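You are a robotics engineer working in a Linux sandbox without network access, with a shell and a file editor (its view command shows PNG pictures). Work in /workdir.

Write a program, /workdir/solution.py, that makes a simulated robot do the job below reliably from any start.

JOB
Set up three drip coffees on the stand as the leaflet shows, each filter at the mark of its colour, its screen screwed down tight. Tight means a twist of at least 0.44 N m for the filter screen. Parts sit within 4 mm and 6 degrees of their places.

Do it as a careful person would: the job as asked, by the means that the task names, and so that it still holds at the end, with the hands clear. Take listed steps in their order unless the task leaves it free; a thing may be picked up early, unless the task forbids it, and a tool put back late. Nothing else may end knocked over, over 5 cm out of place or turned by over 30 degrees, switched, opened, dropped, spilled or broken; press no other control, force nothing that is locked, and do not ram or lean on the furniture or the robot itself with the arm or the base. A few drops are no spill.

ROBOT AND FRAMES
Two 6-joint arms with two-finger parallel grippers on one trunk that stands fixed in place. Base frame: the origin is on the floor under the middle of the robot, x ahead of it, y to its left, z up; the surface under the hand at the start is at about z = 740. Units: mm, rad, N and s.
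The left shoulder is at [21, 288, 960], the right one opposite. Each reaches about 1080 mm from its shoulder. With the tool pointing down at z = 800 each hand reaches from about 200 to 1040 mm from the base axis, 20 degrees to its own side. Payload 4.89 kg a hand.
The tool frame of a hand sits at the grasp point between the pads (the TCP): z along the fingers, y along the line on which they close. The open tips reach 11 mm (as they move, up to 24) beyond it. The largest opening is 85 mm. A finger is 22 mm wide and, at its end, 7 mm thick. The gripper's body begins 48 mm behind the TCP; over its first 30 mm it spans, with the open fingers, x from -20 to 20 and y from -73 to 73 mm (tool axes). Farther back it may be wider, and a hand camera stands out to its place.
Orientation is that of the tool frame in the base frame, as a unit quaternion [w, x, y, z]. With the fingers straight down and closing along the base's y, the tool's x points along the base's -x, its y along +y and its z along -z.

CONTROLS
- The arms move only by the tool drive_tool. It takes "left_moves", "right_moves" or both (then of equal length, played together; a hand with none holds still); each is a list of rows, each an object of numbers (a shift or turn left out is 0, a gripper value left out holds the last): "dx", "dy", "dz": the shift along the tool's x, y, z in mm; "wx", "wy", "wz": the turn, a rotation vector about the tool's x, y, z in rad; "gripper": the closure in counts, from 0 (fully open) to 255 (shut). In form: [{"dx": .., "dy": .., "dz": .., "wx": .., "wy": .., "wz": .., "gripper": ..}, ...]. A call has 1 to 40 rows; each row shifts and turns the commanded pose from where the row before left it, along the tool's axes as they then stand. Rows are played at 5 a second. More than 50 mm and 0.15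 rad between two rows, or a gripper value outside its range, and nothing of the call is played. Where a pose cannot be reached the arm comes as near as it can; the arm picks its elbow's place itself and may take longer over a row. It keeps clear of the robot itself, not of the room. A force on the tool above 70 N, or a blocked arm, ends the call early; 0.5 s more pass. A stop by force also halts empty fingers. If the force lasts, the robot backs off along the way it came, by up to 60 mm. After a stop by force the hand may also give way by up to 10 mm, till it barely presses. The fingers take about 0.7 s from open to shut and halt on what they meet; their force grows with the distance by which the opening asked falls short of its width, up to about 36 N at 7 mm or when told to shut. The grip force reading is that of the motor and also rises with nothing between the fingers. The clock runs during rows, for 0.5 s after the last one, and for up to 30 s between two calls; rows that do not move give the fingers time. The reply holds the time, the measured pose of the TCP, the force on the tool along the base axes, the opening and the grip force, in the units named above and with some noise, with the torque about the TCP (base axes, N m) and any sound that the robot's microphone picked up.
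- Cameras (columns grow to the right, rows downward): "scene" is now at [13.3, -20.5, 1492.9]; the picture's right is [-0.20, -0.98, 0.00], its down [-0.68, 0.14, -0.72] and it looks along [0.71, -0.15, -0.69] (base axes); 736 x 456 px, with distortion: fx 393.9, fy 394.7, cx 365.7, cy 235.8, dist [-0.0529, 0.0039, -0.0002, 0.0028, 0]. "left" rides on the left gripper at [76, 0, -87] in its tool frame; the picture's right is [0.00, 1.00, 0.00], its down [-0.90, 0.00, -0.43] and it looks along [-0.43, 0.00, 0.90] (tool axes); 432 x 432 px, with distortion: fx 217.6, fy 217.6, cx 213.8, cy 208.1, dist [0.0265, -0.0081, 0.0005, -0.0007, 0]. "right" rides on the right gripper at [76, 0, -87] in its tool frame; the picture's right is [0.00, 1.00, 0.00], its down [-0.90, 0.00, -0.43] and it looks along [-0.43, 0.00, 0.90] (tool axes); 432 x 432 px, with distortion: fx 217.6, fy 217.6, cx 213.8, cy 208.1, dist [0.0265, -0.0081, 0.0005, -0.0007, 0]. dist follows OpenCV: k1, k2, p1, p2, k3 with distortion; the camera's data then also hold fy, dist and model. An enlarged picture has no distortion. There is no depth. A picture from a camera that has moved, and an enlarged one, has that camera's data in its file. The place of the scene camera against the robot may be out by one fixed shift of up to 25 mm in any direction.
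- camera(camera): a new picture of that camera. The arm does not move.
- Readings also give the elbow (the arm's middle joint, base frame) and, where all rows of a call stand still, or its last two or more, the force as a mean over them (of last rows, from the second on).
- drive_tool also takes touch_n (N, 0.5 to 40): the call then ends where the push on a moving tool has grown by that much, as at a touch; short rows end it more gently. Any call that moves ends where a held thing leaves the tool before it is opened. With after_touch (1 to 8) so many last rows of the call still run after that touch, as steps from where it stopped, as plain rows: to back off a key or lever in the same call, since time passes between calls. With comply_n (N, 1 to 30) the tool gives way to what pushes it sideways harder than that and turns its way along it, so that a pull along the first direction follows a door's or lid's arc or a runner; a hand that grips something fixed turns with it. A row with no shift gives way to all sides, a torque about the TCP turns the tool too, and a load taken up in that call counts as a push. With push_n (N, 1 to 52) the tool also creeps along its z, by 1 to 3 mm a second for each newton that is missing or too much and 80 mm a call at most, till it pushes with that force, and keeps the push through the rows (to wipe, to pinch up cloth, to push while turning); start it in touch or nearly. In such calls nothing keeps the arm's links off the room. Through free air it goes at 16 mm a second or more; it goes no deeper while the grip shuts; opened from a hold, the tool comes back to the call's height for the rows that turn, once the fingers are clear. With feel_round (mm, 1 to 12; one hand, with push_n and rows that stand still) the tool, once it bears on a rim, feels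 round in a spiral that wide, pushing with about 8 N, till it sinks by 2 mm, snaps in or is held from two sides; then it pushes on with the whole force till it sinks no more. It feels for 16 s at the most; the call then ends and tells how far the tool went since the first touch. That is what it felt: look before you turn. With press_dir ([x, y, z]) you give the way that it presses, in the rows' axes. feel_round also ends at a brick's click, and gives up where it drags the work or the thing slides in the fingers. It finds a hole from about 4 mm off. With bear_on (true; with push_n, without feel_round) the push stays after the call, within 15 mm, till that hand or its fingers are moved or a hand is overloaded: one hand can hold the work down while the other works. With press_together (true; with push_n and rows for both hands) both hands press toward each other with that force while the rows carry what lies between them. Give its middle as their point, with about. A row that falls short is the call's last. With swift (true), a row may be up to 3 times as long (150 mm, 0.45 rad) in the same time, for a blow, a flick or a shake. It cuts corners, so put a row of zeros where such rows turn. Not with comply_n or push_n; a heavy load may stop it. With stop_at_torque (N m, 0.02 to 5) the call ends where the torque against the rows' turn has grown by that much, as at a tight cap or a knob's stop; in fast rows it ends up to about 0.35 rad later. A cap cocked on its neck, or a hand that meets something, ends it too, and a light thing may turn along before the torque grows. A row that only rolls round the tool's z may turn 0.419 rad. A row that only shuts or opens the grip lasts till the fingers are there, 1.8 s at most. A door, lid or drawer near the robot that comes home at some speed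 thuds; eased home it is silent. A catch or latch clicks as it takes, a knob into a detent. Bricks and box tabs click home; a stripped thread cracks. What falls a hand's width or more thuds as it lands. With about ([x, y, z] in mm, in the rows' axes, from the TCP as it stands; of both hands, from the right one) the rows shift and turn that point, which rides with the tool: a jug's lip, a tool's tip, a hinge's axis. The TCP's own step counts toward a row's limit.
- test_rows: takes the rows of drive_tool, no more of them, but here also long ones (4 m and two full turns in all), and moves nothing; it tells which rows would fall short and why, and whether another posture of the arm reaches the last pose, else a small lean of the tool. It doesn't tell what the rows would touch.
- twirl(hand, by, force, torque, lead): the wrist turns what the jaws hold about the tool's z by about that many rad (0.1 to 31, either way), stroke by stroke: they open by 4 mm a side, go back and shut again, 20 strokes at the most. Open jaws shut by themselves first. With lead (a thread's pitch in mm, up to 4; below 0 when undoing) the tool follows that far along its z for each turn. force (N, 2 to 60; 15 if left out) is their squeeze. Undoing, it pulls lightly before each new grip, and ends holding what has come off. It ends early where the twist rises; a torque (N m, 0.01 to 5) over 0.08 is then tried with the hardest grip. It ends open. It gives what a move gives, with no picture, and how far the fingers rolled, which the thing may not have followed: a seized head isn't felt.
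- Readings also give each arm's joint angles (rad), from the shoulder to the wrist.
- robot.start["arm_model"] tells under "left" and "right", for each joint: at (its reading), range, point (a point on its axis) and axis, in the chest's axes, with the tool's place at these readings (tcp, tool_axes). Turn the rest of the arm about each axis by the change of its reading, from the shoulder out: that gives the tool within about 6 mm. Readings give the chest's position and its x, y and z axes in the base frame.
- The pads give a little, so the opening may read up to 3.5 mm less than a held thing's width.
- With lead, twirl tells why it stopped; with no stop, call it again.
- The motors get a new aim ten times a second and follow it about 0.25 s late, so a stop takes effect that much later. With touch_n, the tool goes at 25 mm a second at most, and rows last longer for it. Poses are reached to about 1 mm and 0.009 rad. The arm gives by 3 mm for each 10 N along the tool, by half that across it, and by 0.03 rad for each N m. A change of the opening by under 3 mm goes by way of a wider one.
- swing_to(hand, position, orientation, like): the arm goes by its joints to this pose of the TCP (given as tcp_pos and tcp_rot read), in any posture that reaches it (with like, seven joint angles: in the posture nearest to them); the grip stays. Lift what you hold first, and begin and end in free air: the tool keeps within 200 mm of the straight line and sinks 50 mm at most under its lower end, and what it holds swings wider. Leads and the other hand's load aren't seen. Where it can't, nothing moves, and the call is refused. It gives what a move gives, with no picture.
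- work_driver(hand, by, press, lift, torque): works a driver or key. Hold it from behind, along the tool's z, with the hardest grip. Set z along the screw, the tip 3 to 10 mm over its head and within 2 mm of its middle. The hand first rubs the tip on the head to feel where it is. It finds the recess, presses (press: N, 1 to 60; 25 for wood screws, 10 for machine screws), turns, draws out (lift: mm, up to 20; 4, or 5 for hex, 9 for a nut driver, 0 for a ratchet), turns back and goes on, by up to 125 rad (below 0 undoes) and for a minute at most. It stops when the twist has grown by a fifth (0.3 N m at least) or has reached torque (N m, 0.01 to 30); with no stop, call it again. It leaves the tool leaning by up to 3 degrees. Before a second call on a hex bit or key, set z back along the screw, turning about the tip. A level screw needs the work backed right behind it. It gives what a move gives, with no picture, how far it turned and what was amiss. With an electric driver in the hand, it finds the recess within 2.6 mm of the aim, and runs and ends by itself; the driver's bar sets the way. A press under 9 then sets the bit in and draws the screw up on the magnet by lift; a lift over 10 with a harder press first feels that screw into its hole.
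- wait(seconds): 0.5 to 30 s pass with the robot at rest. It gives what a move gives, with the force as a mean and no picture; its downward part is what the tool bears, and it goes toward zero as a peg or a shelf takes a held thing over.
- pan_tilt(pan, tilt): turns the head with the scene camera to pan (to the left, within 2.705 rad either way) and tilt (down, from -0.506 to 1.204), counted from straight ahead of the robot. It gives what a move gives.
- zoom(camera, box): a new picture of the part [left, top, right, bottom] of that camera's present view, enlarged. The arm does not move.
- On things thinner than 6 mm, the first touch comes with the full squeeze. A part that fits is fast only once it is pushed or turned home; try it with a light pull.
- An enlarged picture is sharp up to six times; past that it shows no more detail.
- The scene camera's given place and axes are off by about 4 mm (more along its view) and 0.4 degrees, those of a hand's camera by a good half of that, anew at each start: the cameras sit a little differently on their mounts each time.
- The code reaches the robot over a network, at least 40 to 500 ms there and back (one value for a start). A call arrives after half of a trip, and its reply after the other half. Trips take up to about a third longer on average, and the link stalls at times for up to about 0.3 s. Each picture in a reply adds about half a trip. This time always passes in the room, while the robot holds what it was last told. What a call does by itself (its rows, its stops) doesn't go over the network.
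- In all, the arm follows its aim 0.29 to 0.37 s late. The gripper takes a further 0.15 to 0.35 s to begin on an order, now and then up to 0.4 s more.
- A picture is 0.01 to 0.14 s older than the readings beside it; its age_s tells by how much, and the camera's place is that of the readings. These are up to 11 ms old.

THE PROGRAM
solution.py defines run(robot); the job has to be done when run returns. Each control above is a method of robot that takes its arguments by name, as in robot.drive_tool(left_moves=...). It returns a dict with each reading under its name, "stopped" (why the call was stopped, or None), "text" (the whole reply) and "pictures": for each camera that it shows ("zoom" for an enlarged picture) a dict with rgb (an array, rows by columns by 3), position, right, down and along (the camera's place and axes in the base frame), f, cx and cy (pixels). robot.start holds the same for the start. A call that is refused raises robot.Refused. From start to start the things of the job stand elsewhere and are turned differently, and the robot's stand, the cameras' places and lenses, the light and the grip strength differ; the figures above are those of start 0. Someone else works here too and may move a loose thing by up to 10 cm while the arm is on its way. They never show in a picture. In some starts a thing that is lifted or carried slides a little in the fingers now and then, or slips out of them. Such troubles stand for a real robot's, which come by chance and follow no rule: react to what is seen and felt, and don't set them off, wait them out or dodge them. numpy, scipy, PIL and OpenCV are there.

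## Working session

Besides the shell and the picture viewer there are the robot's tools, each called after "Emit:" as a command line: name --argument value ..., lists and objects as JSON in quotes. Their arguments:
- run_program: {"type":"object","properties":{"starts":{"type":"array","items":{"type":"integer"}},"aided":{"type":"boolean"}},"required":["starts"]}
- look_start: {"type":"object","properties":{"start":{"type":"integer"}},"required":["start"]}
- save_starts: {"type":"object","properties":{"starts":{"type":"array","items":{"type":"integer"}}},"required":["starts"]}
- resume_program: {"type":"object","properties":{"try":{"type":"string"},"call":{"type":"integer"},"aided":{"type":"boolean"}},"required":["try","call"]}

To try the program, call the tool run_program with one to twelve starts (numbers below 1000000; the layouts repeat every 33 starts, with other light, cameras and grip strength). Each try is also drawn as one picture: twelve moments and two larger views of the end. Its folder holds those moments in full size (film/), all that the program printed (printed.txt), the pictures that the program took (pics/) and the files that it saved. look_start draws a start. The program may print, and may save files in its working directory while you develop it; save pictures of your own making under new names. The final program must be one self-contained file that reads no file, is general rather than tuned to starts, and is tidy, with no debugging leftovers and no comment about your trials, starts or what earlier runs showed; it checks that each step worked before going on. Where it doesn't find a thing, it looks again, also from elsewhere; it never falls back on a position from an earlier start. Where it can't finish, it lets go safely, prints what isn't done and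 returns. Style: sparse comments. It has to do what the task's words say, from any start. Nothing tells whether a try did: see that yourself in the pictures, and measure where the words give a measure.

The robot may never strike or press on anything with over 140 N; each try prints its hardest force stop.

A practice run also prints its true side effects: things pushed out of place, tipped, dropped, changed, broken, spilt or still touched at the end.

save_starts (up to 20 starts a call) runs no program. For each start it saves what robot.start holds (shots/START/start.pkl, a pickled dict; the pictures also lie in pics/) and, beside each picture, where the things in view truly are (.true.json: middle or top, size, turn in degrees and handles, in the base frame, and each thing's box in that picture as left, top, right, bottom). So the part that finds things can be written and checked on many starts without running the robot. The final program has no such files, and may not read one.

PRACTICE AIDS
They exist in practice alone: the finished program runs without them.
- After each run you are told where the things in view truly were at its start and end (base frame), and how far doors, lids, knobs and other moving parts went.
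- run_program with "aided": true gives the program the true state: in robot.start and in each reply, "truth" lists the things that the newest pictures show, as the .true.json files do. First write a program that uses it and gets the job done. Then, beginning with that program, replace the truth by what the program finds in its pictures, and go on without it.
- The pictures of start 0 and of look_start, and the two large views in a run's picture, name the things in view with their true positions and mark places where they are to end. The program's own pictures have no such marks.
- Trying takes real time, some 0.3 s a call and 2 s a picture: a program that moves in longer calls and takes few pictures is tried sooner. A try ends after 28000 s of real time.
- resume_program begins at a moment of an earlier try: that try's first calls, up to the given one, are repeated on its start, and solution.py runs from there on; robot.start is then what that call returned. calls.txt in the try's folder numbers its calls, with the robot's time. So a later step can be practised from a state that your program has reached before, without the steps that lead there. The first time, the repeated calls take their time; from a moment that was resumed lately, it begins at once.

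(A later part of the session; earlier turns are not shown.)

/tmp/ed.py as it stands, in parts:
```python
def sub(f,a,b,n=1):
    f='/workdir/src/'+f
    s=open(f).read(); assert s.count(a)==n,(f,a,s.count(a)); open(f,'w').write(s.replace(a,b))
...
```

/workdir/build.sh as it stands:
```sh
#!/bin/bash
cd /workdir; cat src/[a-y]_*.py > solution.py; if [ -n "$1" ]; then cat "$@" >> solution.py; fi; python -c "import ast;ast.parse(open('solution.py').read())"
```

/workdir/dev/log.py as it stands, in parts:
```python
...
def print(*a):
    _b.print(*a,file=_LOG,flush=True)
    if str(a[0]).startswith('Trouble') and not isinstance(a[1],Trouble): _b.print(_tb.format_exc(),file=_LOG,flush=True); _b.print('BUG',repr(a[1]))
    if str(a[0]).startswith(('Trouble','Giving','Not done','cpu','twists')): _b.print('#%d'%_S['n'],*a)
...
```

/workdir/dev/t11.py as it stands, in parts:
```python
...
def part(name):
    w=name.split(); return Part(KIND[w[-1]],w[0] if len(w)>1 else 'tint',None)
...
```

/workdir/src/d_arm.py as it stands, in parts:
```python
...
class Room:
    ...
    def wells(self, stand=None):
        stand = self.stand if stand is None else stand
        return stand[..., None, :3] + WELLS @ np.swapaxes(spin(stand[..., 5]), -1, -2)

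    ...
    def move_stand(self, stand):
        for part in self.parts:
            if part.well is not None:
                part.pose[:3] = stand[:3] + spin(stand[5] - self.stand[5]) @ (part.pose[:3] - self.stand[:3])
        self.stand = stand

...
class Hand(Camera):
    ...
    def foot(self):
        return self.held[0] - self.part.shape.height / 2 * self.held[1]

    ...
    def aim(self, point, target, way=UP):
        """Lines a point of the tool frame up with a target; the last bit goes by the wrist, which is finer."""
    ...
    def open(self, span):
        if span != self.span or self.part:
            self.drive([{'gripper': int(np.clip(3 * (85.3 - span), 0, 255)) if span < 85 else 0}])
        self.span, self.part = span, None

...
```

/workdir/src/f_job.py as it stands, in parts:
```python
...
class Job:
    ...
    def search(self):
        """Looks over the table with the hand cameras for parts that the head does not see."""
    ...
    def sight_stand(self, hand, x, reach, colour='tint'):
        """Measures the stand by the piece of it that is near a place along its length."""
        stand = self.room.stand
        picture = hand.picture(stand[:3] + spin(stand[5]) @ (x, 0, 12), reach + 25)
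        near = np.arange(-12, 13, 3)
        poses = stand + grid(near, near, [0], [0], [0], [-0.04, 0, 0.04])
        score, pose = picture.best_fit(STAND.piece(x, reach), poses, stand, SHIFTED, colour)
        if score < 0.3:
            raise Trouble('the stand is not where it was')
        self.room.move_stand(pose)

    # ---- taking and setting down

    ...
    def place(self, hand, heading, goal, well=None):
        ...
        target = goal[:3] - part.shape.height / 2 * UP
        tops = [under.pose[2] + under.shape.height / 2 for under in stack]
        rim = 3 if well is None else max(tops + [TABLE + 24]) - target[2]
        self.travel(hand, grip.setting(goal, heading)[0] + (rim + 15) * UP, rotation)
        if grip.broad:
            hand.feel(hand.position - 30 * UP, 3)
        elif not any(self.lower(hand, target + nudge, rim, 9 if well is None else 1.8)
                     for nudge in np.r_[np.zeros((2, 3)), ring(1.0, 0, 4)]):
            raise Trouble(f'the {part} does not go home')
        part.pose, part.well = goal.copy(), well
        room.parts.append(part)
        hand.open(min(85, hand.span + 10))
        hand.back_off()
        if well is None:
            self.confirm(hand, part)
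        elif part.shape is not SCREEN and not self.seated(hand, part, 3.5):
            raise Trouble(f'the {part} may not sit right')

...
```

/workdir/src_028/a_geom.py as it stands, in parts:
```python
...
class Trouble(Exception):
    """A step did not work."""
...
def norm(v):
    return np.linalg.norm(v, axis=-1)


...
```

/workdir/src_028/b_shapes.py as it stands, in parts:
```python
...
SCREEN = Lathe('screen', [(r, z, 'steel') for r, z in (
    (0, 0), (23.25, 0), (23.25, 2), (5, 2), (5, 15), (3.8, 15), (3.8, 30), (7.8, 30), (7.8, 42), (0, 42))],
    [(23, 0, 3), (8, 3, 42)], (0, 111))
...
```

```bash
cd /workdir && grep -n -A14 'CENTRE 0' runs/028_start57/log.txt | cut -c1-220; grep -n -A22 'PLACE .* lid .* 0 head' runs/028_start57/log.txt | cut -c1-200; grep -n ' stand ' runs/028_start57/log.txt | cut -c1-200; grep -n -A12 REVIEW runs/028_start57/log.txt | tail -12 | cut -c1-200
```

```text
242:  703/1254 #380 CENTRE 0 ([('cer', [0.9, 0.1], 827.0, 0), ('cup', [0.9, 1.1], 852.0, 0), ('ass', [0.9, -0.9], 788.0, 0), ('een', [0.9, 1.1], 866.0, 0)], 380)
243-    #383 feel right False short [ 1.  -1.3 -0.7] F [-0.5, 0.9, 0.3]
244-    aim [-0.34  0.05]
245-    close right 16 True 16.3
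246-    aim [-0.24  0.01]
247-    close right 16 True 15.5
248-  centred ([('cer', [-0.1, -0.9], 827.0, 0), ('cup', [-0.1, 0.1], 852.0, 0), ('ass', [0.9, -0.9], 788.0, 0), ('een', [-0.1, 0.1], 866.0, 0)], 398)
249-  twist ([np.float64(0.6066666666666666)], [], [])
250-  728/1280 #398 carry screen cost 3.5 1
251-  728/1280 #398 PICK screen [ 660. -536.  763.] right head 270 lean 0 
252-  #402 refine LOOSE screen 0.88 [ 658.8 -535.2  761.3] moved [-0.3  1.3 -2.4] tilt 0.3 truth d=[-0.2  0.8  0.3] tilt 0
253-  #402 refine LEVEL screen 0.88 [ 658.8 -535.   760.9] moved [ 0.   0.2 -0.4] tilt 0.3 truth d=[-0.2  1.  -0.1] tilt 0
254-    #404 feel right False short [0.1 0.  1. ] F [0.1, 0.7, 0.2]
255-    close right 16 True 15.7
256-  744/1298 #406 PLACE screen [ 795.  -125.6  871. ] 1 head 300
398: 1158/2133 #662 PLACE red lid [ 889.1 -117.1  889. ] 0 head 60
399-  #664 refine HELD red lid 0.57 [ 866.6 -156.8  945.1] moved [-0.3  0.  -0.4] tilt 1.8 truth d=[-0.4  0.2  0.1] tilt 1
400-    held [-1.6 -0.2 34. ] [  8.9   1.2 -56.6] open 17.9
401-  #665 refine STANDING cup 0.93 [ 888.7 -116.3  852.3] moved [-0.4  0.8  0.3] tilt 0.1 truth d=[-0.3  0.7  0.3] tilt 0
402-  #665 refine LOOSE cup 0.93 [ 888.7 -116.3  852.5] moved [-0.4  0.8  0.5] tilt 0.1 truth d=[-0.3  0.7  0.5] tilt 0
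403-  #667 refine HELD red lid 0.55 [ 887.6 -116.1  917.3] moved [-0.4  0.5 -0.2] tilt 2.0 truth d=[-0.4 -0.1 -0.7] tilt 0
404-    held [-1.4 -0.8 34.3] [  7.8   0.2 -56.8] open 17.9
405-    aim [-0.2   0.71]
406-    #674 feel right False short [ 0.   0.  -0.1] F [0.4, 0.4, 0.2]
407-    aim [-0.11 -1.1 ]
408-    #680 feel right True short [-0.2  0.1  4.7] F [-0.1, -0.2, 1.9]
409-  #683 refine STANDING red lid 0.81 [ 888.8 -115.   889.3] moved [0.1 1.3 0.3] tilt 0.3 truth d=[-1.2 -0.   0.3] tilt 0
410-  #683 refine LOOSE red lid 0.82 [ 888.9 -115.   889.3] moved [0.2 1.3 0.3] tilt 0.4 truth d=[-1.1  0.   0.3] tilt 0
411- 1188/2180 #683 carry gold lid cost 4.5 1
412- 1188/2181 #683 PICK gold lid [ 947. -579.  765.] right head 285 lean 0 
413-  #687 refine LOOSE gold lid 0.76 [ 946.  -579.7  766.2] moved [-0.5  0.   0.7] tilt 0.1 truth d=[-1.   1.3  0.2] tilt 0
414-  #687 refine LEVEL gold lid 0.77 [ 946.  -579.8  766.3] moved [0.  0.  0.1] tilt 0.1 truth d=[-1.   1.2  0.3] tilt 0
415-    #689 feel right False short [ 0.6  1.  -1. ] F [-0.6, -0.1, 0.4]
416-    close right 18 True 17.3
417- 1206/2199 #691 PLACE gold lid [ 795.4 -123.9  889. ] 1 head 315
418-  #693 refine HELD gold lid 0.53 [763.3 -90.3 945.1] moved [ 0.6 -1.   0. ] tilt 1.6 truth d=[-0.7  0.7  0.1] tilt 0
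419-    held [ 0.3  0.3 30.3] [ -1.1   1.3 -57.3] open 17.3
420-  #694 refine STANDING cup 0.87 [ 795.9 -122.9  852.2] moved [0.6 0.9 0.2] tilt 0.2 truth d=[-0.1  1.1  0.2] tilt 0
1:    7/  92 #7 stand [ 787.12 -115.44    3.2 ] ['red', 'gold', 'blue'] table [ 5.8594e+02 -1.6478e+02 -1.0000e-02] leaflet [982.57, -177.75, -0.03] boards [[811.33, 145.44, 0.0], [825.36, -482.5, -0.
3:  mount [1.46 0.09 3.42] [-0.14  0.22 -0.08] stand [ 794.88 -116.71] 183.86 4 truth d=[-0.1  1.3  0. ] tilt 0
4:  mount [-2.06  0.21 -4.44] [-0.06  0.24 -0.43] stand [ 794.65 -116.82] 184.18 4 truth d=[-0.4  1.2  0. ] tilt 0
7:   78/ 203 #25 stand [ 794.76 -116.76    3.21] ['red', 'gold', 'blue'] table [ 5.9358e+02 -1.6610e+02 -1.0000e-02] leaflet [990.21, -179.07, -0.03] boards [[818.96, 144.11, 0.0], [833.0, -483.82, -0
19:  #37 stand [ 794.67 -116.86  752.      0.      0.      3.21] truth d=[-0.3  1.1  0. ] tilt 0
37:  #67 stand [ 794.68 -116.87  752.      0.      0.      3.21] truth d=[-0.3  1.1  0. ] tilt 0
55:  #94 stand [ 794.8  -115.9   752.      0.      0.      3.21] truth d=[-0.2  2.1  0. ] tilt 0
450-  #738 refine STANDING red lid 0.79 [ 889.  -115.2  888.9] moved [ 0.2 -0.2 -0.1] tilt 0.1 truth d=[-1.  -0.2 -0.1] tilt 0
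451-  #738 refine LOOSE red lid 0.80 [ 889.  -115.2  889. ] moved [ 0.2 -0.2  0. ] tilt 0.4 truth d=[-1.  -0.2 -0. ] tilt 0
452-  #740 refine STANDING gold lid 0.78 [ 797.3 -123.6  888.7] moved [ 0.8 -0.2 -0.3] tilt 0.3 truth d=[ 0.3  0.4 -0.3] tilt 0
453-  #740 refine LOOSE gold lid 0.79 [ 797.2 -123.7  888.8] moved [ 0.7 -0.3 -0.2] tilt 0.8 truth d=[ 0.2  0.3 -0.2] tilt 0
454-  #742 refine STANDING blue lid 0.80 [ 702.  -130.8  889.1] moved [ 0.8 -0.1  0.1] tilt 0.4 truth d=[0.  0.2 0.1] tilt 0
455-  #742 refine LOOSE blue lid 0.81 [ 702.  -130.8  889. ] moved [ 0.9 -0.1  0. ] tilt 0.5 truth d=[0.  0.2 0. ] tilt 0
456- 1290/2304 #742 LEAVE
457-Well 1 is set up, its screen tightened with 0.61 N m.
458-Well 2 is set up, its screen tightened with 0.59 N m.
459-Well 3 is set up, its screen tightened with 0.58 N m.
460-twists [[0.61], [0.59], [0.58]]
461-cpu 132 s, real 2308 s, robot 1294 s, peak 204 MB
```

```bash
cd /workdir && python - <<'E'
import re,glob,numpy as np
vec=lambda s:np.array([float(x) for x in s.split()])
C=[];S=[]
for f in sorted(glob.glob('runs/02[68]_*/log.txt')):
    c=[];s=[];b=False
    for l in open(f):
        m=re.search(r'  mount .*truth d=\[(.*?)\]',l)
        if m: c.append(vec(m[1])[:2])
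        if 'BRING' in l: b=True
        m=re.search(r'#\d+ stand \[(.*?)\] truth d=\[(.*?)\]',l)
        if m: s.append(vec(m[2])[:2])
    print(f[5:16],'B' if b else ' ',*np.round(c,1),'|',*np.round(s,1))
    if c: C.append(np.mean(c,0)); S.append(s[-1])
print(np.sqrt((np.array(C)**2).sum(1).mean()),np.sqrt((np.array(S)**2).sum(1).mean()),np.mean(C,0),np.mean(S,0))
E
sed -n 1,272p src/c_vision.py | grep -n -i -A12 'SHIFTED =\|def calibrate\|def best_fit' | head -120
```

```text
026_start34 B [-0.3 -0.8] [ 0.3 -0.7] | [ 0.3 -0.7] [ 0.2 -0.3] [-0.7 -0.5] [-0.6 -0.7] [-0.5 -1. ]
026_start36   [-0.3  0.2] [-0.4 -0.1] | [-0.1  0.6] [-0.3 -0.1] [-0.2  0. ]
026_start37   [-0.2  0.1] [-0.7  0.1] | [-0.4  0.1] [-0.5 -0.1] [-0.9  0.5]
026_start38 B [-0.4  0.5] [-0.6 -0.1] | [-0.9 -0. ] [-1.   0.7] [-0.7  1.1] [-0.7  1.2] [-0.8  1.5]
026_start39   [-0.1 -0.3] [0.3 0.1] | [ 0.1 -0.5] [-1.7 -0.7] [ 0.6 -0.1]
026_start41   [-0.8  0.1] [-0.4 -0.4] | [-0.9  0.1] [-0.6  0.1] [-1. -0.]
026_start45 B [ 0.4 -0.4] [0.9 0. ] | [ 0.8 -0. ] [ 0.6 -0.6] [ 0.3 -0.9] [ 0.6 -0.7] [ 0.2 -1.4]
026_start47   [0.3 0.1] [-0.1  0.4] | [0.4 0.1] [0.2 0.2] [ 0.  -0.1]
026_start48   [-0.2  0. ] [ 0.3 -0.4] | [-0.3 -0.5] [-0.7 -0. ] [-0.9 -0.1]
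026_start50   [-0.7 -0.4] [-0.1 -0.4] | [-0.8 -0.5] [-0.8 -0.7] [-0.8 -0.2]
026_start51 B [-0.1 -0.6] [ 0.3 -0.8] | [ 0.4 -1. ] [-0.2 -0.9] [-0.8 -0.4] [-0.6 -0.7]
026_start52   [-0.4 -0.7] [ 0.1 -0.6] | [-0.3 -0.7] [-0.3 -0.7] [-0.5 -0.9]
028_start31   [0.2 0.4] [0.1 0.9] | [-0.   0.4] [0.6 0.4] [0.3 0.2]
028_start53 B [-0.4 -0.1] [-0.8  0.2] | [-1.   0.1] [-0.6  0.6] [-0.9  0.2] [-0.7  0.5] [-0.5 -0.1]
028_start54   [-0.   0.3] [-0.1  0.7] | [0.  0.2] [-0.   0.5] [0.2 0.1]
028_start55   [-0.   0.6] [-0.8  0.5] | [-0.2  0.5] [-0.5  0. ] [0.  0.1]
028_start56   [-0.2  0.2] [-0.5  0.1] | [-0.3  0.3] [-0.1  0.5] [0.4 0.3]
028_start57   [-0.1  1.3] [-0.4  1.2] | [-0.3  1.1] [-0.3  1.1] [-0.2  2.1]
028_start58   [ 0.  -0.3] [ 0.4 -0.1] | [-0.4 -0.3] [0.6 0. ] [-0.2 -0.4]
028_start59 B [ 0.4 -0.5] [ 0.3 -0.1] | [ 0.5 -0.1] [1.1 1. ] [0.5 0.2] [0.9 0. ] [ 0.7 -0.2]
028_start60   [-0.6 -0. ] [ 0.  -0.2] | [-0.4 -0.2] [-1.  -0.3] [-0.6 -0.3]
028_start61 B [-0.1  0.6] [-0.6  0.5] | [-0.4  0.1] [-1.1  0.1] [-1.3  0.4] [-1.2 -0. ] [-1.   0.2]
028_start62 B [-0.4 -0.5] [-0.3 -0.9] | [-0.3 -1.1] [-0.8 -0.6] [-0.9  0. ] [-1.  -0.2] [-1.  -0.2]
028_start63   [0.  0.7] [-0.5  1. ] | [0.2 0.9] [-0.2  0.5] [-0.4  1.1]
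0.6104131114799768 0.9532837982468809 [-0.15208333  0.02916667] [-0.32083333  0.01666667]
130:    def best_fit(self, shape, poses, prior, spread, colour='tint', tries=5, slack=3.0):
131-        """Fits from the most likely of the poses, then from around the best; gives its score and pose."""
132-        def rate(poses, slack):
133-            return self.edge_match(shape, poses, slack) - 0.012 * norm(shape.offset(poses, prior) / spread) ** 2
134-
135-        rng = np.random.default_rng(0)
136-        jitter = np.minimum(spread, np.sqrt(tries) * np.repeat([1, 1.2 / shape.radius], 3))
137-        fits = []
138-        for _ in range(2):
139-            order = np.argsort(-rate(poses, slack))[:tries]
140-            fits += [self.fit(shape, poses[i], prior, spread, np.geomspace(0.8 * slack, 0.3, 6)) for i in order]
141-            scores = rate(np.array(fits), 0.5)
142-            best = fits[np.argmax(scores)]
--
178:SHIFTED = np.array([15, 15, 1e-2, 1e-5, 1e-5, 0.06])
179-FLAT = np.array([50, 50, 1e-2, 1e-5, 1e-5, 1.0])
180-EVERY_WAY = np.concatenate([ring(np.sin(a), np.cos(a), max(1, round(18 * np.sin(a))))
181-                            for a in np.radians([1, 22, 45, 68, 90, 111, 132, 155, 178])])
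182-
183-
184-def refine(picture, part, pose, spread):
185-    """(score, pose) of a part that is close to the given pose."""
186-    near = np.arange(-9, 10, 3)
187-    turns = tilts(2 if spread[3] > 0.1 else 0) @ turn(pose[3:]).T
188-    poses = part.shape.moved(pose, combine(grid(near, near, near[np.abs(near) < spread[2]]), turns))
189-    return picture.best_fit(part.shape, poses, pose, spread, part.colour, tries=8)
190-
--
247:def calibrate(pictures, stand):
248-    """How a hand's camera sits on its mount, and the stand's pose, from views of the stand."""
249-    points, tangents = STAND.outline[:2]
250-    matches = []
251-    for picture in pictures:
252-        near = np.arange(-45, 46, 5)
253-        score, pose = find_rigid(picture, STAND, stand[0] + near, stand[1] + near, stand[2],
254-                                 np.degrees(stand[5]) + np.arange(-4, 5, 2), 5.0, FLAT + (0, 0, 4, 0, 0, 0))
255-        if score > 0.35:
256-            stand = np.r_[pose[:2], stand[2:5], pose[5]]
257-            axes = spin(pose[5])
258-            matches.append((picture, picture.pull(pose[:3] + points @ axes.T, tangents @ axes.T, 0.6)))
259-    if len(matches) < 2:
```

```bash
cd /workdir && export OMP_NUM_THREADS=1 OPENBLAS_NUM_THREADS=1 && python - <<'E'
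import sys; sys.path.insert(0,'/tmp')
from ed import *
sub('f_job.py',"""            raise Trouble(f'the {part} does not go home')
""","""            raise Trouble(f'the {part} does not go home')
        if well is not None and part.shape is not SCREEN:
            # Each seat has about a millimetre of play; it is used to keep the stack over its well.
            off = (room.wells()[well] - target) * (1, 1, 0)
            hand.aim(hand.foot(), target + off / max(norm(off), 1))
""")
sub('f_job.py',"""        self.room.move_stand(pose)

    # ---- taking""","""        moved = norm(self.room.wells(pose) - self.room.wells()).max() > 3
        self.room.move_stand(pose if moved else (pose + 2 * stand) / 3)

    # ---- taking""")
E
grep -n -B3 -A8 'def move_stand' src/d_arm.py; sed -n 142,150p src/c_vision.py; grep -n -A8 'class Rigid' src/b_shapes.py;  grep -n -A40 'class Rigid' src/b_shapes.py | grep -A4 'def moved'; awk 'length>120{print FILENAME": "FNR}' src/*.py
```

```text
129-        under = [self.wells()[well]] + [part.pose for part in self.stack(well)[:min(3, STEPS.index(shape))]]
130-        return pose_of(np.r_[under[-1][:2], SEATS[shape] + shape.height / 2])
131-
132:    def move_stand(self, stand):
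133-        for part in self.parts:
134-            if part.well is not None:
135-                part.pose[:3] = stand[:3] + spin(stand[5] - self.stand[5]) @ (part.pose[:3] - self.stand[:3])
136-        self.stand = stand
137-
138-    @contextmanager
139-    def minding(self, balls):
140-        """Meanwhile the other arm is in the way too."""
            best = fits[np.argmax(scores)]
            poses, slack = shape.moved(best, jitter * rng.normal(size=(300 * tries, 6))), 1.0
        return scores.max() * np.sqrt(self.paint_match(shape, best[None], colour)[0]), best


def best_of(sights):
    return max(sights, key=lambda sight: sight[0], default=(0.0, None))


26:class Rigid:
27-    """A thing that turns only about the vertical: its edges, and spots of known paint."""
28-    moved, offset = np.add, np.subtract
29-
30-    def __init__(self, edges, spots):
31-        self.outline = join(edges) + join([(np.array(p, float), np.full(len(p), PAINTS.index(paint)))
32-                                           for paint, p in spots])
33-        self.radius = norm(self.outline[0]).max()
34-
```

```bash
cd /workdir && ./build.sh && cat src/a_geom.py && sed -n 1,60p src/b_shapes.py && cat src/c_vision.py
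```

```text
"""Sets up three drip coffees on their stand: glass, saucer, cup, screen (screwed tight), lid."""
from contextlib import contextmanager, suppress
from copy import copy
from functools import lru_cache
from itertools import product

import cv2
import numpy as np
from scipy.optimize import least_squares, linear_sum_assignment
from scipy.spatial import cKDTree
from scipy.spatial.transform import Rotation

TABLE = 740.0
UP = np.array([0.0, 0.0, 1.0])
COLOURS = ('red', 'gold', 'blue')
PAINTS = COLOURS + ('dark', 'milk', 'steel', 'wood', 'bamboo', 'paper', 'tint')


class Trouble(Exception):
    """A step did not work."""


class NoWay(Trouble):
    """No free path was found, and nothing has moved."""


# ---------------------------------------------------------------- geometry

def norm(v):
    return np.linalg.norm(v, axis=-1)


def unit(v):
    return v / np.maximum(norm(v), 1e-9)[..., None]


def dot(a, b):
    return (a * b).sum(-1)


def turn(vector):
    vector = np.asarray(vector, float)
    return Rotation.from_rotvec(vector.reshape(-1, 3)).as_matrix().reshape(vector.shape + (3,))


def turn_vector(matrix):
    return Rotation.from_matrix(matrix).as_rotvec()


def spin(angle):
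    return turn(np.multiply.outer(angle, UP))


def swing_vector(a, b):
    """The shortest rotation that takes direction a to direction b."""
    axis = np.cross(a, b) + (1e-8, 0, 0)
    return unit(axis) * np.arctan2(norm(axis), dot(a, b))[..., None]


def swing(a, b):
    return turn(swing_vector(a, b))


def axis_of(pose):
    """A pose is the place of a thing's middle and its turn as a rotation vector."""
    return turn(pose[..., 3:])[..., 2]


def pose_of(middle, axis=UP):
    return np.concatenate(np.broadcast_arrays(middle, swing_vector(UP, axis)), -1)


def apply(matrix, vector):
    return (matrix @ np.asarray(vector)[..., None])[..., 0]


def grid(*axes):
    return np.stack(np.meshgrid(*axes, indexing='ij'), -1).reshape(-1, len(axes))


def ring(radius, z, count):
    a = (np.arange(count) + 0.5) * 2 * np.pi / count
    return np.stack([radius * np.cos(a), radius * np.sin(a), np.full(count, float(z))], 1)


def ramp(x, low, high):
    return np.clip((x - low) / (high - low), 0, 1)


# ---------------------------------------------------------------- shapes

def circle_edge(radius, z, spacing, centre=(0, 0, 0)):
    points = ring(radius, z, max(10, int(2 * np.pi * radius / spacing)))
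    return points + centre, unit(np.cross(UP, points))


def line_edges(corners, spacing):
    edges = []
    for a, b in zip(np.array(corners[:-1], float), np.array(corners[1:], float)):
        count = max(1, round(norm(b - a) / spacing))
        along = (np.arange(count)[:, None] + 0.5) / count
        edges.append((a + along * (b - a), np.tile(unit(b - a), (count, 1))))
    return edges


def rectangle(x, y, width, depth, z):
    return [(x + i * width / 2, y + j * depth / 2, z) for i, j in ((-1, -1), (1, -1), (1, 1), (-1, 1), (-1, -1))]


def join(pairs):
    return tuple(np.concatenate(column) for column in zip(*pairs))


class Rigid:
    """A thing that turns only about the vertical: its edges, and spots of known paint."""
    moved, offset = np.add, np.subtract

    def __init__(self, edges, spots):
        self.outline = join(edges) + join([(np.array(p, float), np.full(len(p), PAINTS.index(paint)))
                                           for paint, p in spots])
        self.radius = norm(self.outline[0]).max()

    def piece(self, x, reach):
        """Only so much of it as lies near a place along its length."""
        points, tangents, spots, paints = self.outline
        edges, painted = (np.abs(p[:, 0] - x) < reach for p in (points, spots))
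        piece = copy(self)
        piece.outline = points[edges], tangents[edges], spots[painted], paints[painted]
        return piece

    def views(self, eye, poses):
        for group in np.array_split(np.arange(len(poses)), len(poses) // 20000 + 1):
            yield group, spin(poses[group, 5]), self.outline


class Lathe:
    """A round part. Profiles are (radius, height, paint of the face that follows), from its foot."""

    def __init__(self, name, profile, blocks, rests, shell=()):
        self.name, self.profile, self.blocks, self.rests = name, profile, blocks, np.radians(rests)
        self.radius = max(r for r, _, _ in blocks)
        self.height = max(top for _, _, top in blocks)
        self.faces = [(np.array(a[:2], float), np.array(b[:2], float), a[2])
                      for line in (profile, shell) for a, b in zip(line, line[1:])]
        section = np.zeros((4 * 80, 4 * 45), np.uint8)
        cv2.fillPoly(section, [np.array([(4 * r, 4 * z + 8) for r, z, _ in profile], np.int32)], 1)
        self.section = cv2.erode(section, np.ones((5, 5), np.uint8)).astype(bool)


# ---------------------------------------------------------------- vision

class Picture:
    """An enlarged picture, ready for matching: edges by direction, and how much each pixel shows each paint."""
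    BINS, FINE = 12, 5

    def __init__(self, shot, mount=np.zeros(6)):
        self.given = np.array(shot['position']), np.stack([shot['right'], shot['down'], shot['along']], 1)
        self.f, self.centre = float(shot['f']), np.array([shot['cx'], shot['cy']])
        self.size = np.array(shot['rgb'].shape[1::-1])
        self.remount(mount)
        rgb = cv2.GaussianBlur(np.asarray(shot['rgb'], np.float32), (0, 0), 0.9)
        self.find_edges(rgb)
        self.find_paints(rgb)

    def remount(self, mount):
        eye, axes = self.given
        self.eye, self.axes = eye + axes @ mount[:3], axes @ turn(mount[3:])

    def find_edges(self, rgb):
        gx, gy = (cv2.Sobel(rgb, cv2.CV_32F, *order) / 8 for order in ((1, 0), (0, 1)))
        channel = np.argmax(gx ** 2 + gy ** 2, -1)[..., None]
        gx, gy = (np.take_along_axis(g, channel, -1)[..., 0] for g in (gx, gy))
        strength = np.hypot(gx, gy)
        floor = max(1.5, 2.2 * np.percentile(strength, 30))
        edges = cv2.Canny(np.int16(50 * gx), np.int16(50 * gy), 50 * floor, 90 * floor, L2gradient=True)
        edges[0, 0] = 255
        v, u = np.nonzero(edges)
        heading = np.arctan2(gy[v, u], gx[v, u])
        self.gaps = np.empty((self.BINS,) + edges.shape, np.uint8)
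        for k, gap in enumerate(self.gaps):
            along = np.cos(2 * heading - 2 * np.pi * k / self.BINS) > 0.8
            blank = np.ones(edges.shape, np.uint8)
            blank[v[along], u[along]] = 0
            gap[:] = self.FINE * np.minimum(cv2.distanceTransform(blank, cv2.DIST_L2, 5), 255 // self.FINE)
        self.gaps[:, [0, -1]] = self.gaps[:, :, [0, -1]] = 255
        self.edges = np.stack([u, v], 1).astype(float)
        self.tree = cKDTree(self.signature(self.edges, heading))

    @staticmethod
    def signature(pixels, heading):
        return np.c_[pixels, 5 * np.cos(2 * heading), 5 * np.sin(2 * heading)]

    def find_paints(self, rgb):
        r, g, b = np.moveaxis(rgb + 4, -1, 0)
        top = np.maximum(np.maximum(r, g), b)
        vivid = 1 - np.minimum(np.minimum(r, g), b) / top
        maps = {'red': ramp(1 - np.maximum(g, b) / r, 0.4, 0.6),
                'gold': ramp(1 - b / g, 0.42, 0.58) * ramp(g / r, 0.52, 0.62) * ramp(g / r, 1.05, 0.95),
                'blue': ramp(1 - r / b, 0.3, 0.5) * ramp(g / b, 0.95, 0.8),
                'dark': ramp(top, 150, 100) * ramp(vivid, 0.65, 0.45),
                'milk': ramp(np.minimum(r, g), 120, 175) * ramp(vivid, 0.36, 0.26) * ramp(b / g, 1.04, 0.97),
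                'steel': ramp(vivid, 0.45, 0.2),
                'wood': ramp(g / r, 0.86, 0.76) * ramp(g / r, 0.42, 0.52) * ramp(b / g, 1.1, 1.0),
                'bamboo': ramp(vivid, 0.25, 0.35) * ramp(g / r, 0.66, 0.73) * ramp(g / r, 0.97, 0.9),
                'paper': ramp(top, 140, 190) * ramp(vivid, 0.28, 0.18)}
        maps['tint'] = np.max([maps[c] for c in COLOURS], 0)
        self.paints = np.stack([np.uint8(255 * maps[p]) for p in PAINTS])
        self.paints[:, [0, -1]] = self.paints[:, :, [0, -1]] = 0

    def project(self, points):
        local = (points - self.eye) @ self.axes
        return self.centre + self.f * local[..., :2] / np.maximum(local[..., 2:], 1)

    def scale(self, points):
        """Pixels to a millimetre."""
        return self.f / np.maximum((points - self.eye) @ self.axes[:, 2], 1)

    def shows(self, points, border=0):
        pixels = self.project(points)
        return ((pixels > border) & (pixels < self.size - 1 - border)).all(-1)

    def read(self, maps, layer, x, y):
        """Looks maps up at the slopes x, y from the camera's axis."""
        u, v = (np.clip(self.f * slope + (c + 0.5), 0, n - 1).astype(np.int32)
                for slope, c, n in zip((x, y), self.centre.tolist(), self.size.tolist()))
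        return maps.ravel()[(layer * maps.shape[1] + v) * maps.shape[2] + u]

    def batches(self, shape, poses):
        """For like poses: their numbers, middles and axes as the camera sees them, and the model's outline."""
        for group, frames, outline in shape.views(self.eye, poses):
            middles = np.float32((poses[group, :3] - self.eye) @ self.axes).T[..., None]
            frames = np.float32(self.axes.T @ frames).transpose(1, 0, 2)
            for i in range(0, len(group), 400):
                yield group[i:i + 400], middles[:, i:i + 400], frames[:, i:i + 400], outline

    def paint_match(self, shape, poses, colour='tint'):
        match = np.zeros(len(poses))
        for batch, middle, frames, (_, _, spots, paints) in self.batches(shape, poses):
            layer = np.where(paints == PAINTS.index('tint'), PAINTS.index(colour), paints)
            x, y, z = middle + frames @ np.float32(spots.T)
            match[batch] = self.read(self.paints, layer, x / z, y / z).sum(1) / (255 * max(1, len(spots)))
        return match

    def edge_match(self, shape, poses, slack):
        match = np.zeros(len(poses))
        for batch, middle, frames, (points, tangents, _, _) in self.batches(shape, poses):
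            (x, y, z), (dx, dy, dz) = middle + frames @ np.float32(points.T), frames @ np.float32(tangents.T)
            x, y = x / z, y / z
            layer = np.rint(np.arctan2(dx - x * dz, y * dz - dy) * (self.BINS / np.pi)).astype(np.int32)
            gap = self.read(self.gaps, layer % self.BINS, x, y) / (self.FINE * (1.2 + slack * self.f / middle[2]))
            match[batch] = np.maximum(0, 1 - gap * gap).mean(1)
        return match

    def pull(self, points, tangents, slack):
        """The picture's edges nearest to a model's: their places, normals and weights."""
        pixels = self.project(points)
        along = self.project(points + 0.1 * tangents) - pixels
        heading = np.arctan2(along[:, 0], -along[:, 1])
        gap, nearest = self.tree.query(self.signature(pixels, heading))
        weight = 1 / (1 + (gap / (1.2 + slack * self.scale(points))) ** 2) ** 2
        return self.edges[nearest], np.stack([np.cos(heading), np.sin(heading)], 1), weight

    def fit(self, shape, pose, prior, spread, slacks):
        """Slides a model onto the edges. spread is how far each figure of the pose may be from the prior."""
        for slack in slacks:
            _, (frame,), (points, tangents, _, _) = next(shape.views(self.eye, pose[None]))
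            arms = points @ frame.T
            targets, normals, weight = self.pull(pose[:3] + arms, tangents @ frame.T, slack)
            pixels = self.project(pose[:3] + arms)
            slope = np.stack([dot(self.project(pose[:3] + arms + 0.01 * e) - pixels, normals) / 0.01
                              for e in np.eye(3)], 1)
            slope = np.c_[slope, np.cross(arms, slope)]
            weighted = slope.T * weight / 4
            pull = weighted @ dot(targets - pixels, normals) - shape.offset(pose, prior) / spread ** 2
            pose = shape.moved(pose, np.linalg.solve(weighted @ slope + np.diag(spread ** -2), pull))
        return pose

    def best_fit(self, shape, poses, prior, spread, colour='tint', tries=5, slack=3.0):
        """Fits from the most likely of the poses, then from around the best; gives its score and pose."""
        def rate(poses, slack):
            return self.edge_match(shape, poses, slack) - 0.012 * norm(shape.offset(poses, prior) / spread) ** 2

        rng = np.random.default_rng(0)
        jitter = np.minimum(spread, np.sqrt(tries) * np.repeat([1, 1.2 / shape.radius], 3))
        fits = []
        for _ in range(2):
            order = np.argsort(-rate(poses, slack))[:tries]
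            fits += [self.fit(shape, poses[i], prior, spread, np.geomspace(0.8 * slack, 0.3, 6)) for i in order]
            scores = rate(np.array(fits), 0.5)
            best = fits[np.argmax(scores)]
            poses, slack = shape.moved(best, jitter * rng.normal(size=(300 * tries, 6))), 1.0
        return scores.max() * np.sqrt(self.paint_match(shape, best[None], colour)[0]), best


def best_of(sights):
    return max(sights, key=lambda sight: sight[0], default=(0.0, None))


def tilts(most):
    """Tilts about a sixth of a radian apart."""
    return np.concatenate([np.zeros((1, 3))] + [ring(0.17 * k, 0, 6 * k) for k in range(1, most + 1)])


def combine(places, turns):
    return np.c_[np.repeat(places, len(turns), 0), np.tile(turns, (len(places), 1))]


def peaks(poses, scores, apart, count):
    """Groups of good poses, best first, that lie apart from each other."""
    order = np.argsort(-scores)[:4000]
    for _ in range(count):
        if not len(order):
            return
        near = norm(poses[order, :2] - poses[order[0], :2]) < apart
        yield poses[order[near][:40]]
        order = order[~near]


# How far a pose may be from what is expected, in mm and rad.
STANDING = np.array([6, 6, 0.7, 0.01, 0.01, 0.01])
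LEVEL = np.array([6, 6, 4, 0.01, 0.01, 0.01])
SNUG = np.array([3, 3, 3, 0.08, 0.08, 0.08])
LOOSE = np.array([15, 15, 6, 0.3, 0.3, 0.3])
RESTING = np.array([50, 50, 3, 0.25, 0.25, 0.25])
ANYHOW = np.array([50, 50, 6, 1.0, 1.0, 1.0])
SHIFTED = np.array([15, 15, 1e-2, 1e-5, 1e-5, 0.06])
FLAT = np.array([50, 50, 1e-2, 1e-5, 1e-5, 1.0])
EVERY_WAY = np.concatenate([ring(np.sin(a), np.cos(a), max(1, round(18 * np.sin(a))))
                            for a in np.radians([1, 22, 45, 68, 90, 111, 132, 155, 178])])


def refine(picture, part, pose, spread):
    """(score, pose) of a part that is close to the given pose."""
    near = np.arange(-9, 10, 3)
    turns = tilts(2 if spread[3] > 0.1 else 0) @ turn(pose[3:]).T
    poses = part.shape.moved(pose, combine(grid(near, near, near[np.abs(near) < spread[2]]), turns))
    return picture.best_fit(part.shape, poses, pose, spread, part.colour, tries=8)


def find_held(picture, part, pose, pinch, across):
    """(score, pose) of a part between the pads. It is likelier to have stayed than to have slid or turned there."""
    shape, slide = part.shape, np.stack([unit(np.cross(across, UP)), UP])
    near = np.arange(-2, 3)
    stayed = picture.best_fit(shape, shape.moved(pose, grid(near, near, near, [0], [0], [0])), pose, SNUG,
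                              part.colour, slack=1.5)
    turns = np.outer(np.arange(-1.1, 1.15, 0.1), across)
    slides = grid(*[np.arange(-12, 13, 2)] * 2) @ slide
    poses = np.concatenate([pose_of(pinch + apply(r, pose[:3] - pinch) + slides, r @ axis_of(pose))
                            for r in turn(turns)])
    scores = picture.edge_match(shape, poses, 1.5) * np.sqrt(picture.paint_match(shape, poses, part.colour))
    slid = [picture.best_fit(shape, group, group[0], SNUG, part.colour, tries=2, slack=1.5)
            for group in peaks(poses, scores, 4, 4)]
    return best_of([stayed] + [(score - 0.05, pose) for score, pose in slid])


def find_parts(picture, shape, colour, area):
    """(score, pose) of likely parts of one kind that stand on the given points of the table."""
    places = np.c_[area, np.full(len(area), TABLE + 5 + shape.height / 2)]
    places = places[picture.shows(places, 0.7 * shape.radius * picture.scale(places)[:, None])]
    upright = combine(places, tilts(0))
    paint = picture.paint_match(shape, upright, colour)
    upright, paint = upright[paint > 0.35], paint[paint > 0.35]
    rough = np.sqrt(paint) * picture.edge_match(shape, upright, 4.0)
    poses = combine(upright[np.argsort(-rough)[:500], :3], tilts(2))
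    scores = picture.edge_match(shape, poses, 2.5) * np.sqrt(picture.paint_match(shape, poses, colour))
    return [picture.best_fit(shape, group, group[0] * (1, 1, 1, 0, 0, 0), RESTING, colour, tries=2)
            for group in peaks(poses[scores > 0.4], scores[scores > 0.4], 25, 3 if shape in TINTED else 6)]


def find_fallen(picture, shape, colour, supports, count, tries):
    """(score, pose) of likely parts of one kind that lie any way up over the given points."""
    supports, rated = supports[picture.shows(supports + 20 * UP)], []
    for axis in EVERY_WAY:
        tilt = np.arccos(axis[2])
        poses = pose_of(supports + UP * shape.depth(tilt), axis)
        paint = picture.paint_match(shape, poses, colour)
        poses, paint = poses[paint > 0.25], paint[paint > 0.25]
        scores = np.sqrt(paint) * picture.edge_match(shape, poses, 4.0) - 0.1 * shape.unrest(tilt)
        best = np.argsort(-scores)[:200]
        rated.append((poses[best], scores[best]))
    fits = (picture.best_fit(shape, group, group[0], ANYHOW, colour, tries, slack=4.0)
            for group in peaks(*join(rated), 25, count))
    return [(score - 0.2 * shape.unrest(norm(pose[3:])), pose) for score, pose in fits]


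def find_rigid(picture, shape, xs, ys, z, degrees, slack, spread=FLAT):
    """(score, pose) of the likeliest place of a stand, board, leaflet or table."""
    poses = combine(grid(xs, ys, [z]), grid([0], [0], np.radians(degrees)))
    paint = picture.paint_match(shape, poses)
    poses, paint = poses[np.argsort(-paint)[:15000]], np.sort(paint)[::-1][:15000]
    return best_of(picture.best_fit(shape, group, group[0], spread, tries=3, slack=slack)
                   for group in peaks(poses, paint * picture.edge_match(shape, poses, slack), 4 * slack, 5))


def calibrate(pictures, stand):
    """How a hand's camera sits on its mount, and the stand's pose, from views of the stand."""
    points, tangents = STAND.outline[:2]
    matches = []
    for picture in pictures:
        near = np.arange(-45, 46, 5)
        score, pose = find_rigid(picture, STAND, stand[0] + near, stand[1] + near, stand[2],
                                 np.degrees(stand[5]) + np.arange(-4, 5, 2), 5.0, FLAT + (0, 0, 4, 0, 0, 0))
        if score > 0.35:
            stand = np.r_[pose[:2], stand[2:5], pose[5]]
            axes = spin(pose[5])
            matches.append((picture, picture.pull(pose[:3] + points @ axes.T, tangents @ axes.T, 0.6)))
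    if len(matches) < 2:
        raise Trouble('the hand camera does not see the stand')

    def misses(x):
        out = [x[:6] / (3, 3, 4, 0.005, 0.005, 0.005)]
        for picture, (targets, normals, weight) in matches:
            picture.remount(x[:6])
            pixels = picture.project((x[6], x[7], stand[2]) + points @ spin(x[8]).T)
            out.append(np.sqrt(weight) * dot(targets - pixels, normals))
        return np.concatenate(out)

    x = least_squares(misses, np.r_[np.zeros(6), stand[[0, 1, 5]]], loss='soft_l1', x_scale='jac').x
    return x[:6], np.r_[x[6:8], stand[2:5], x[8]]
```

```bash
cd /workdir && export OMP_NUM_THREADS=1 OPENBLAS_NUM_THREADS=1 && ./build.sh && cp -r src src_032 && cp solution.py cand_032.py && python -m pyflakes solution.py 2>&1 | head; tail -8 solution.py; python dev/sim.py runs/028_start59/room.pkl runs/028_start53/room.pkl | cut -c1-200
```

```text
python3.13: No module named pyflakes
                print(f'Well {well + 1} is set up, its screen tightened with {twist:.2f} N m.')


def run(robot):
    job = Job(robot)
    job.work()
    job.leave()
    job.report()
Well 1 is set up, its screen tightened with 0.56 N m.
Well 2 is set up, its screen tightened with 0.56 N m.
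Well 3 is set up, its screen tightened with 0.56 N m.
028_start59 25s cpu, robot 562 s bring_stand (-90,-50,27) gl:6 gl:6 gl:4 sa:9 sa:6 sa:5 cu:9 cu:4 cu:3 sc:4 T:15 sc:4 T:13 sc:4 T:10 li:5 li:8 li:3
Well 1 is set up, its screen tightened with 0.56 N m.
Well 2 is set up, its screen tightened with 0.56 N m.
Well 3 is set up, its screen tightened with 0.56 N m.
028_start53 9s cpu, robot 600 s bring_stand (-30,0,-360) gl:7 gl:6 gl:10 sa:8 sa:4 sa:5 cu:5 cu:5 cu:4 sc:5 T:-1 make_way li*:3 T:14 sc:4 T:12 sc:4 T:12 li:5 li:4 li:4
```

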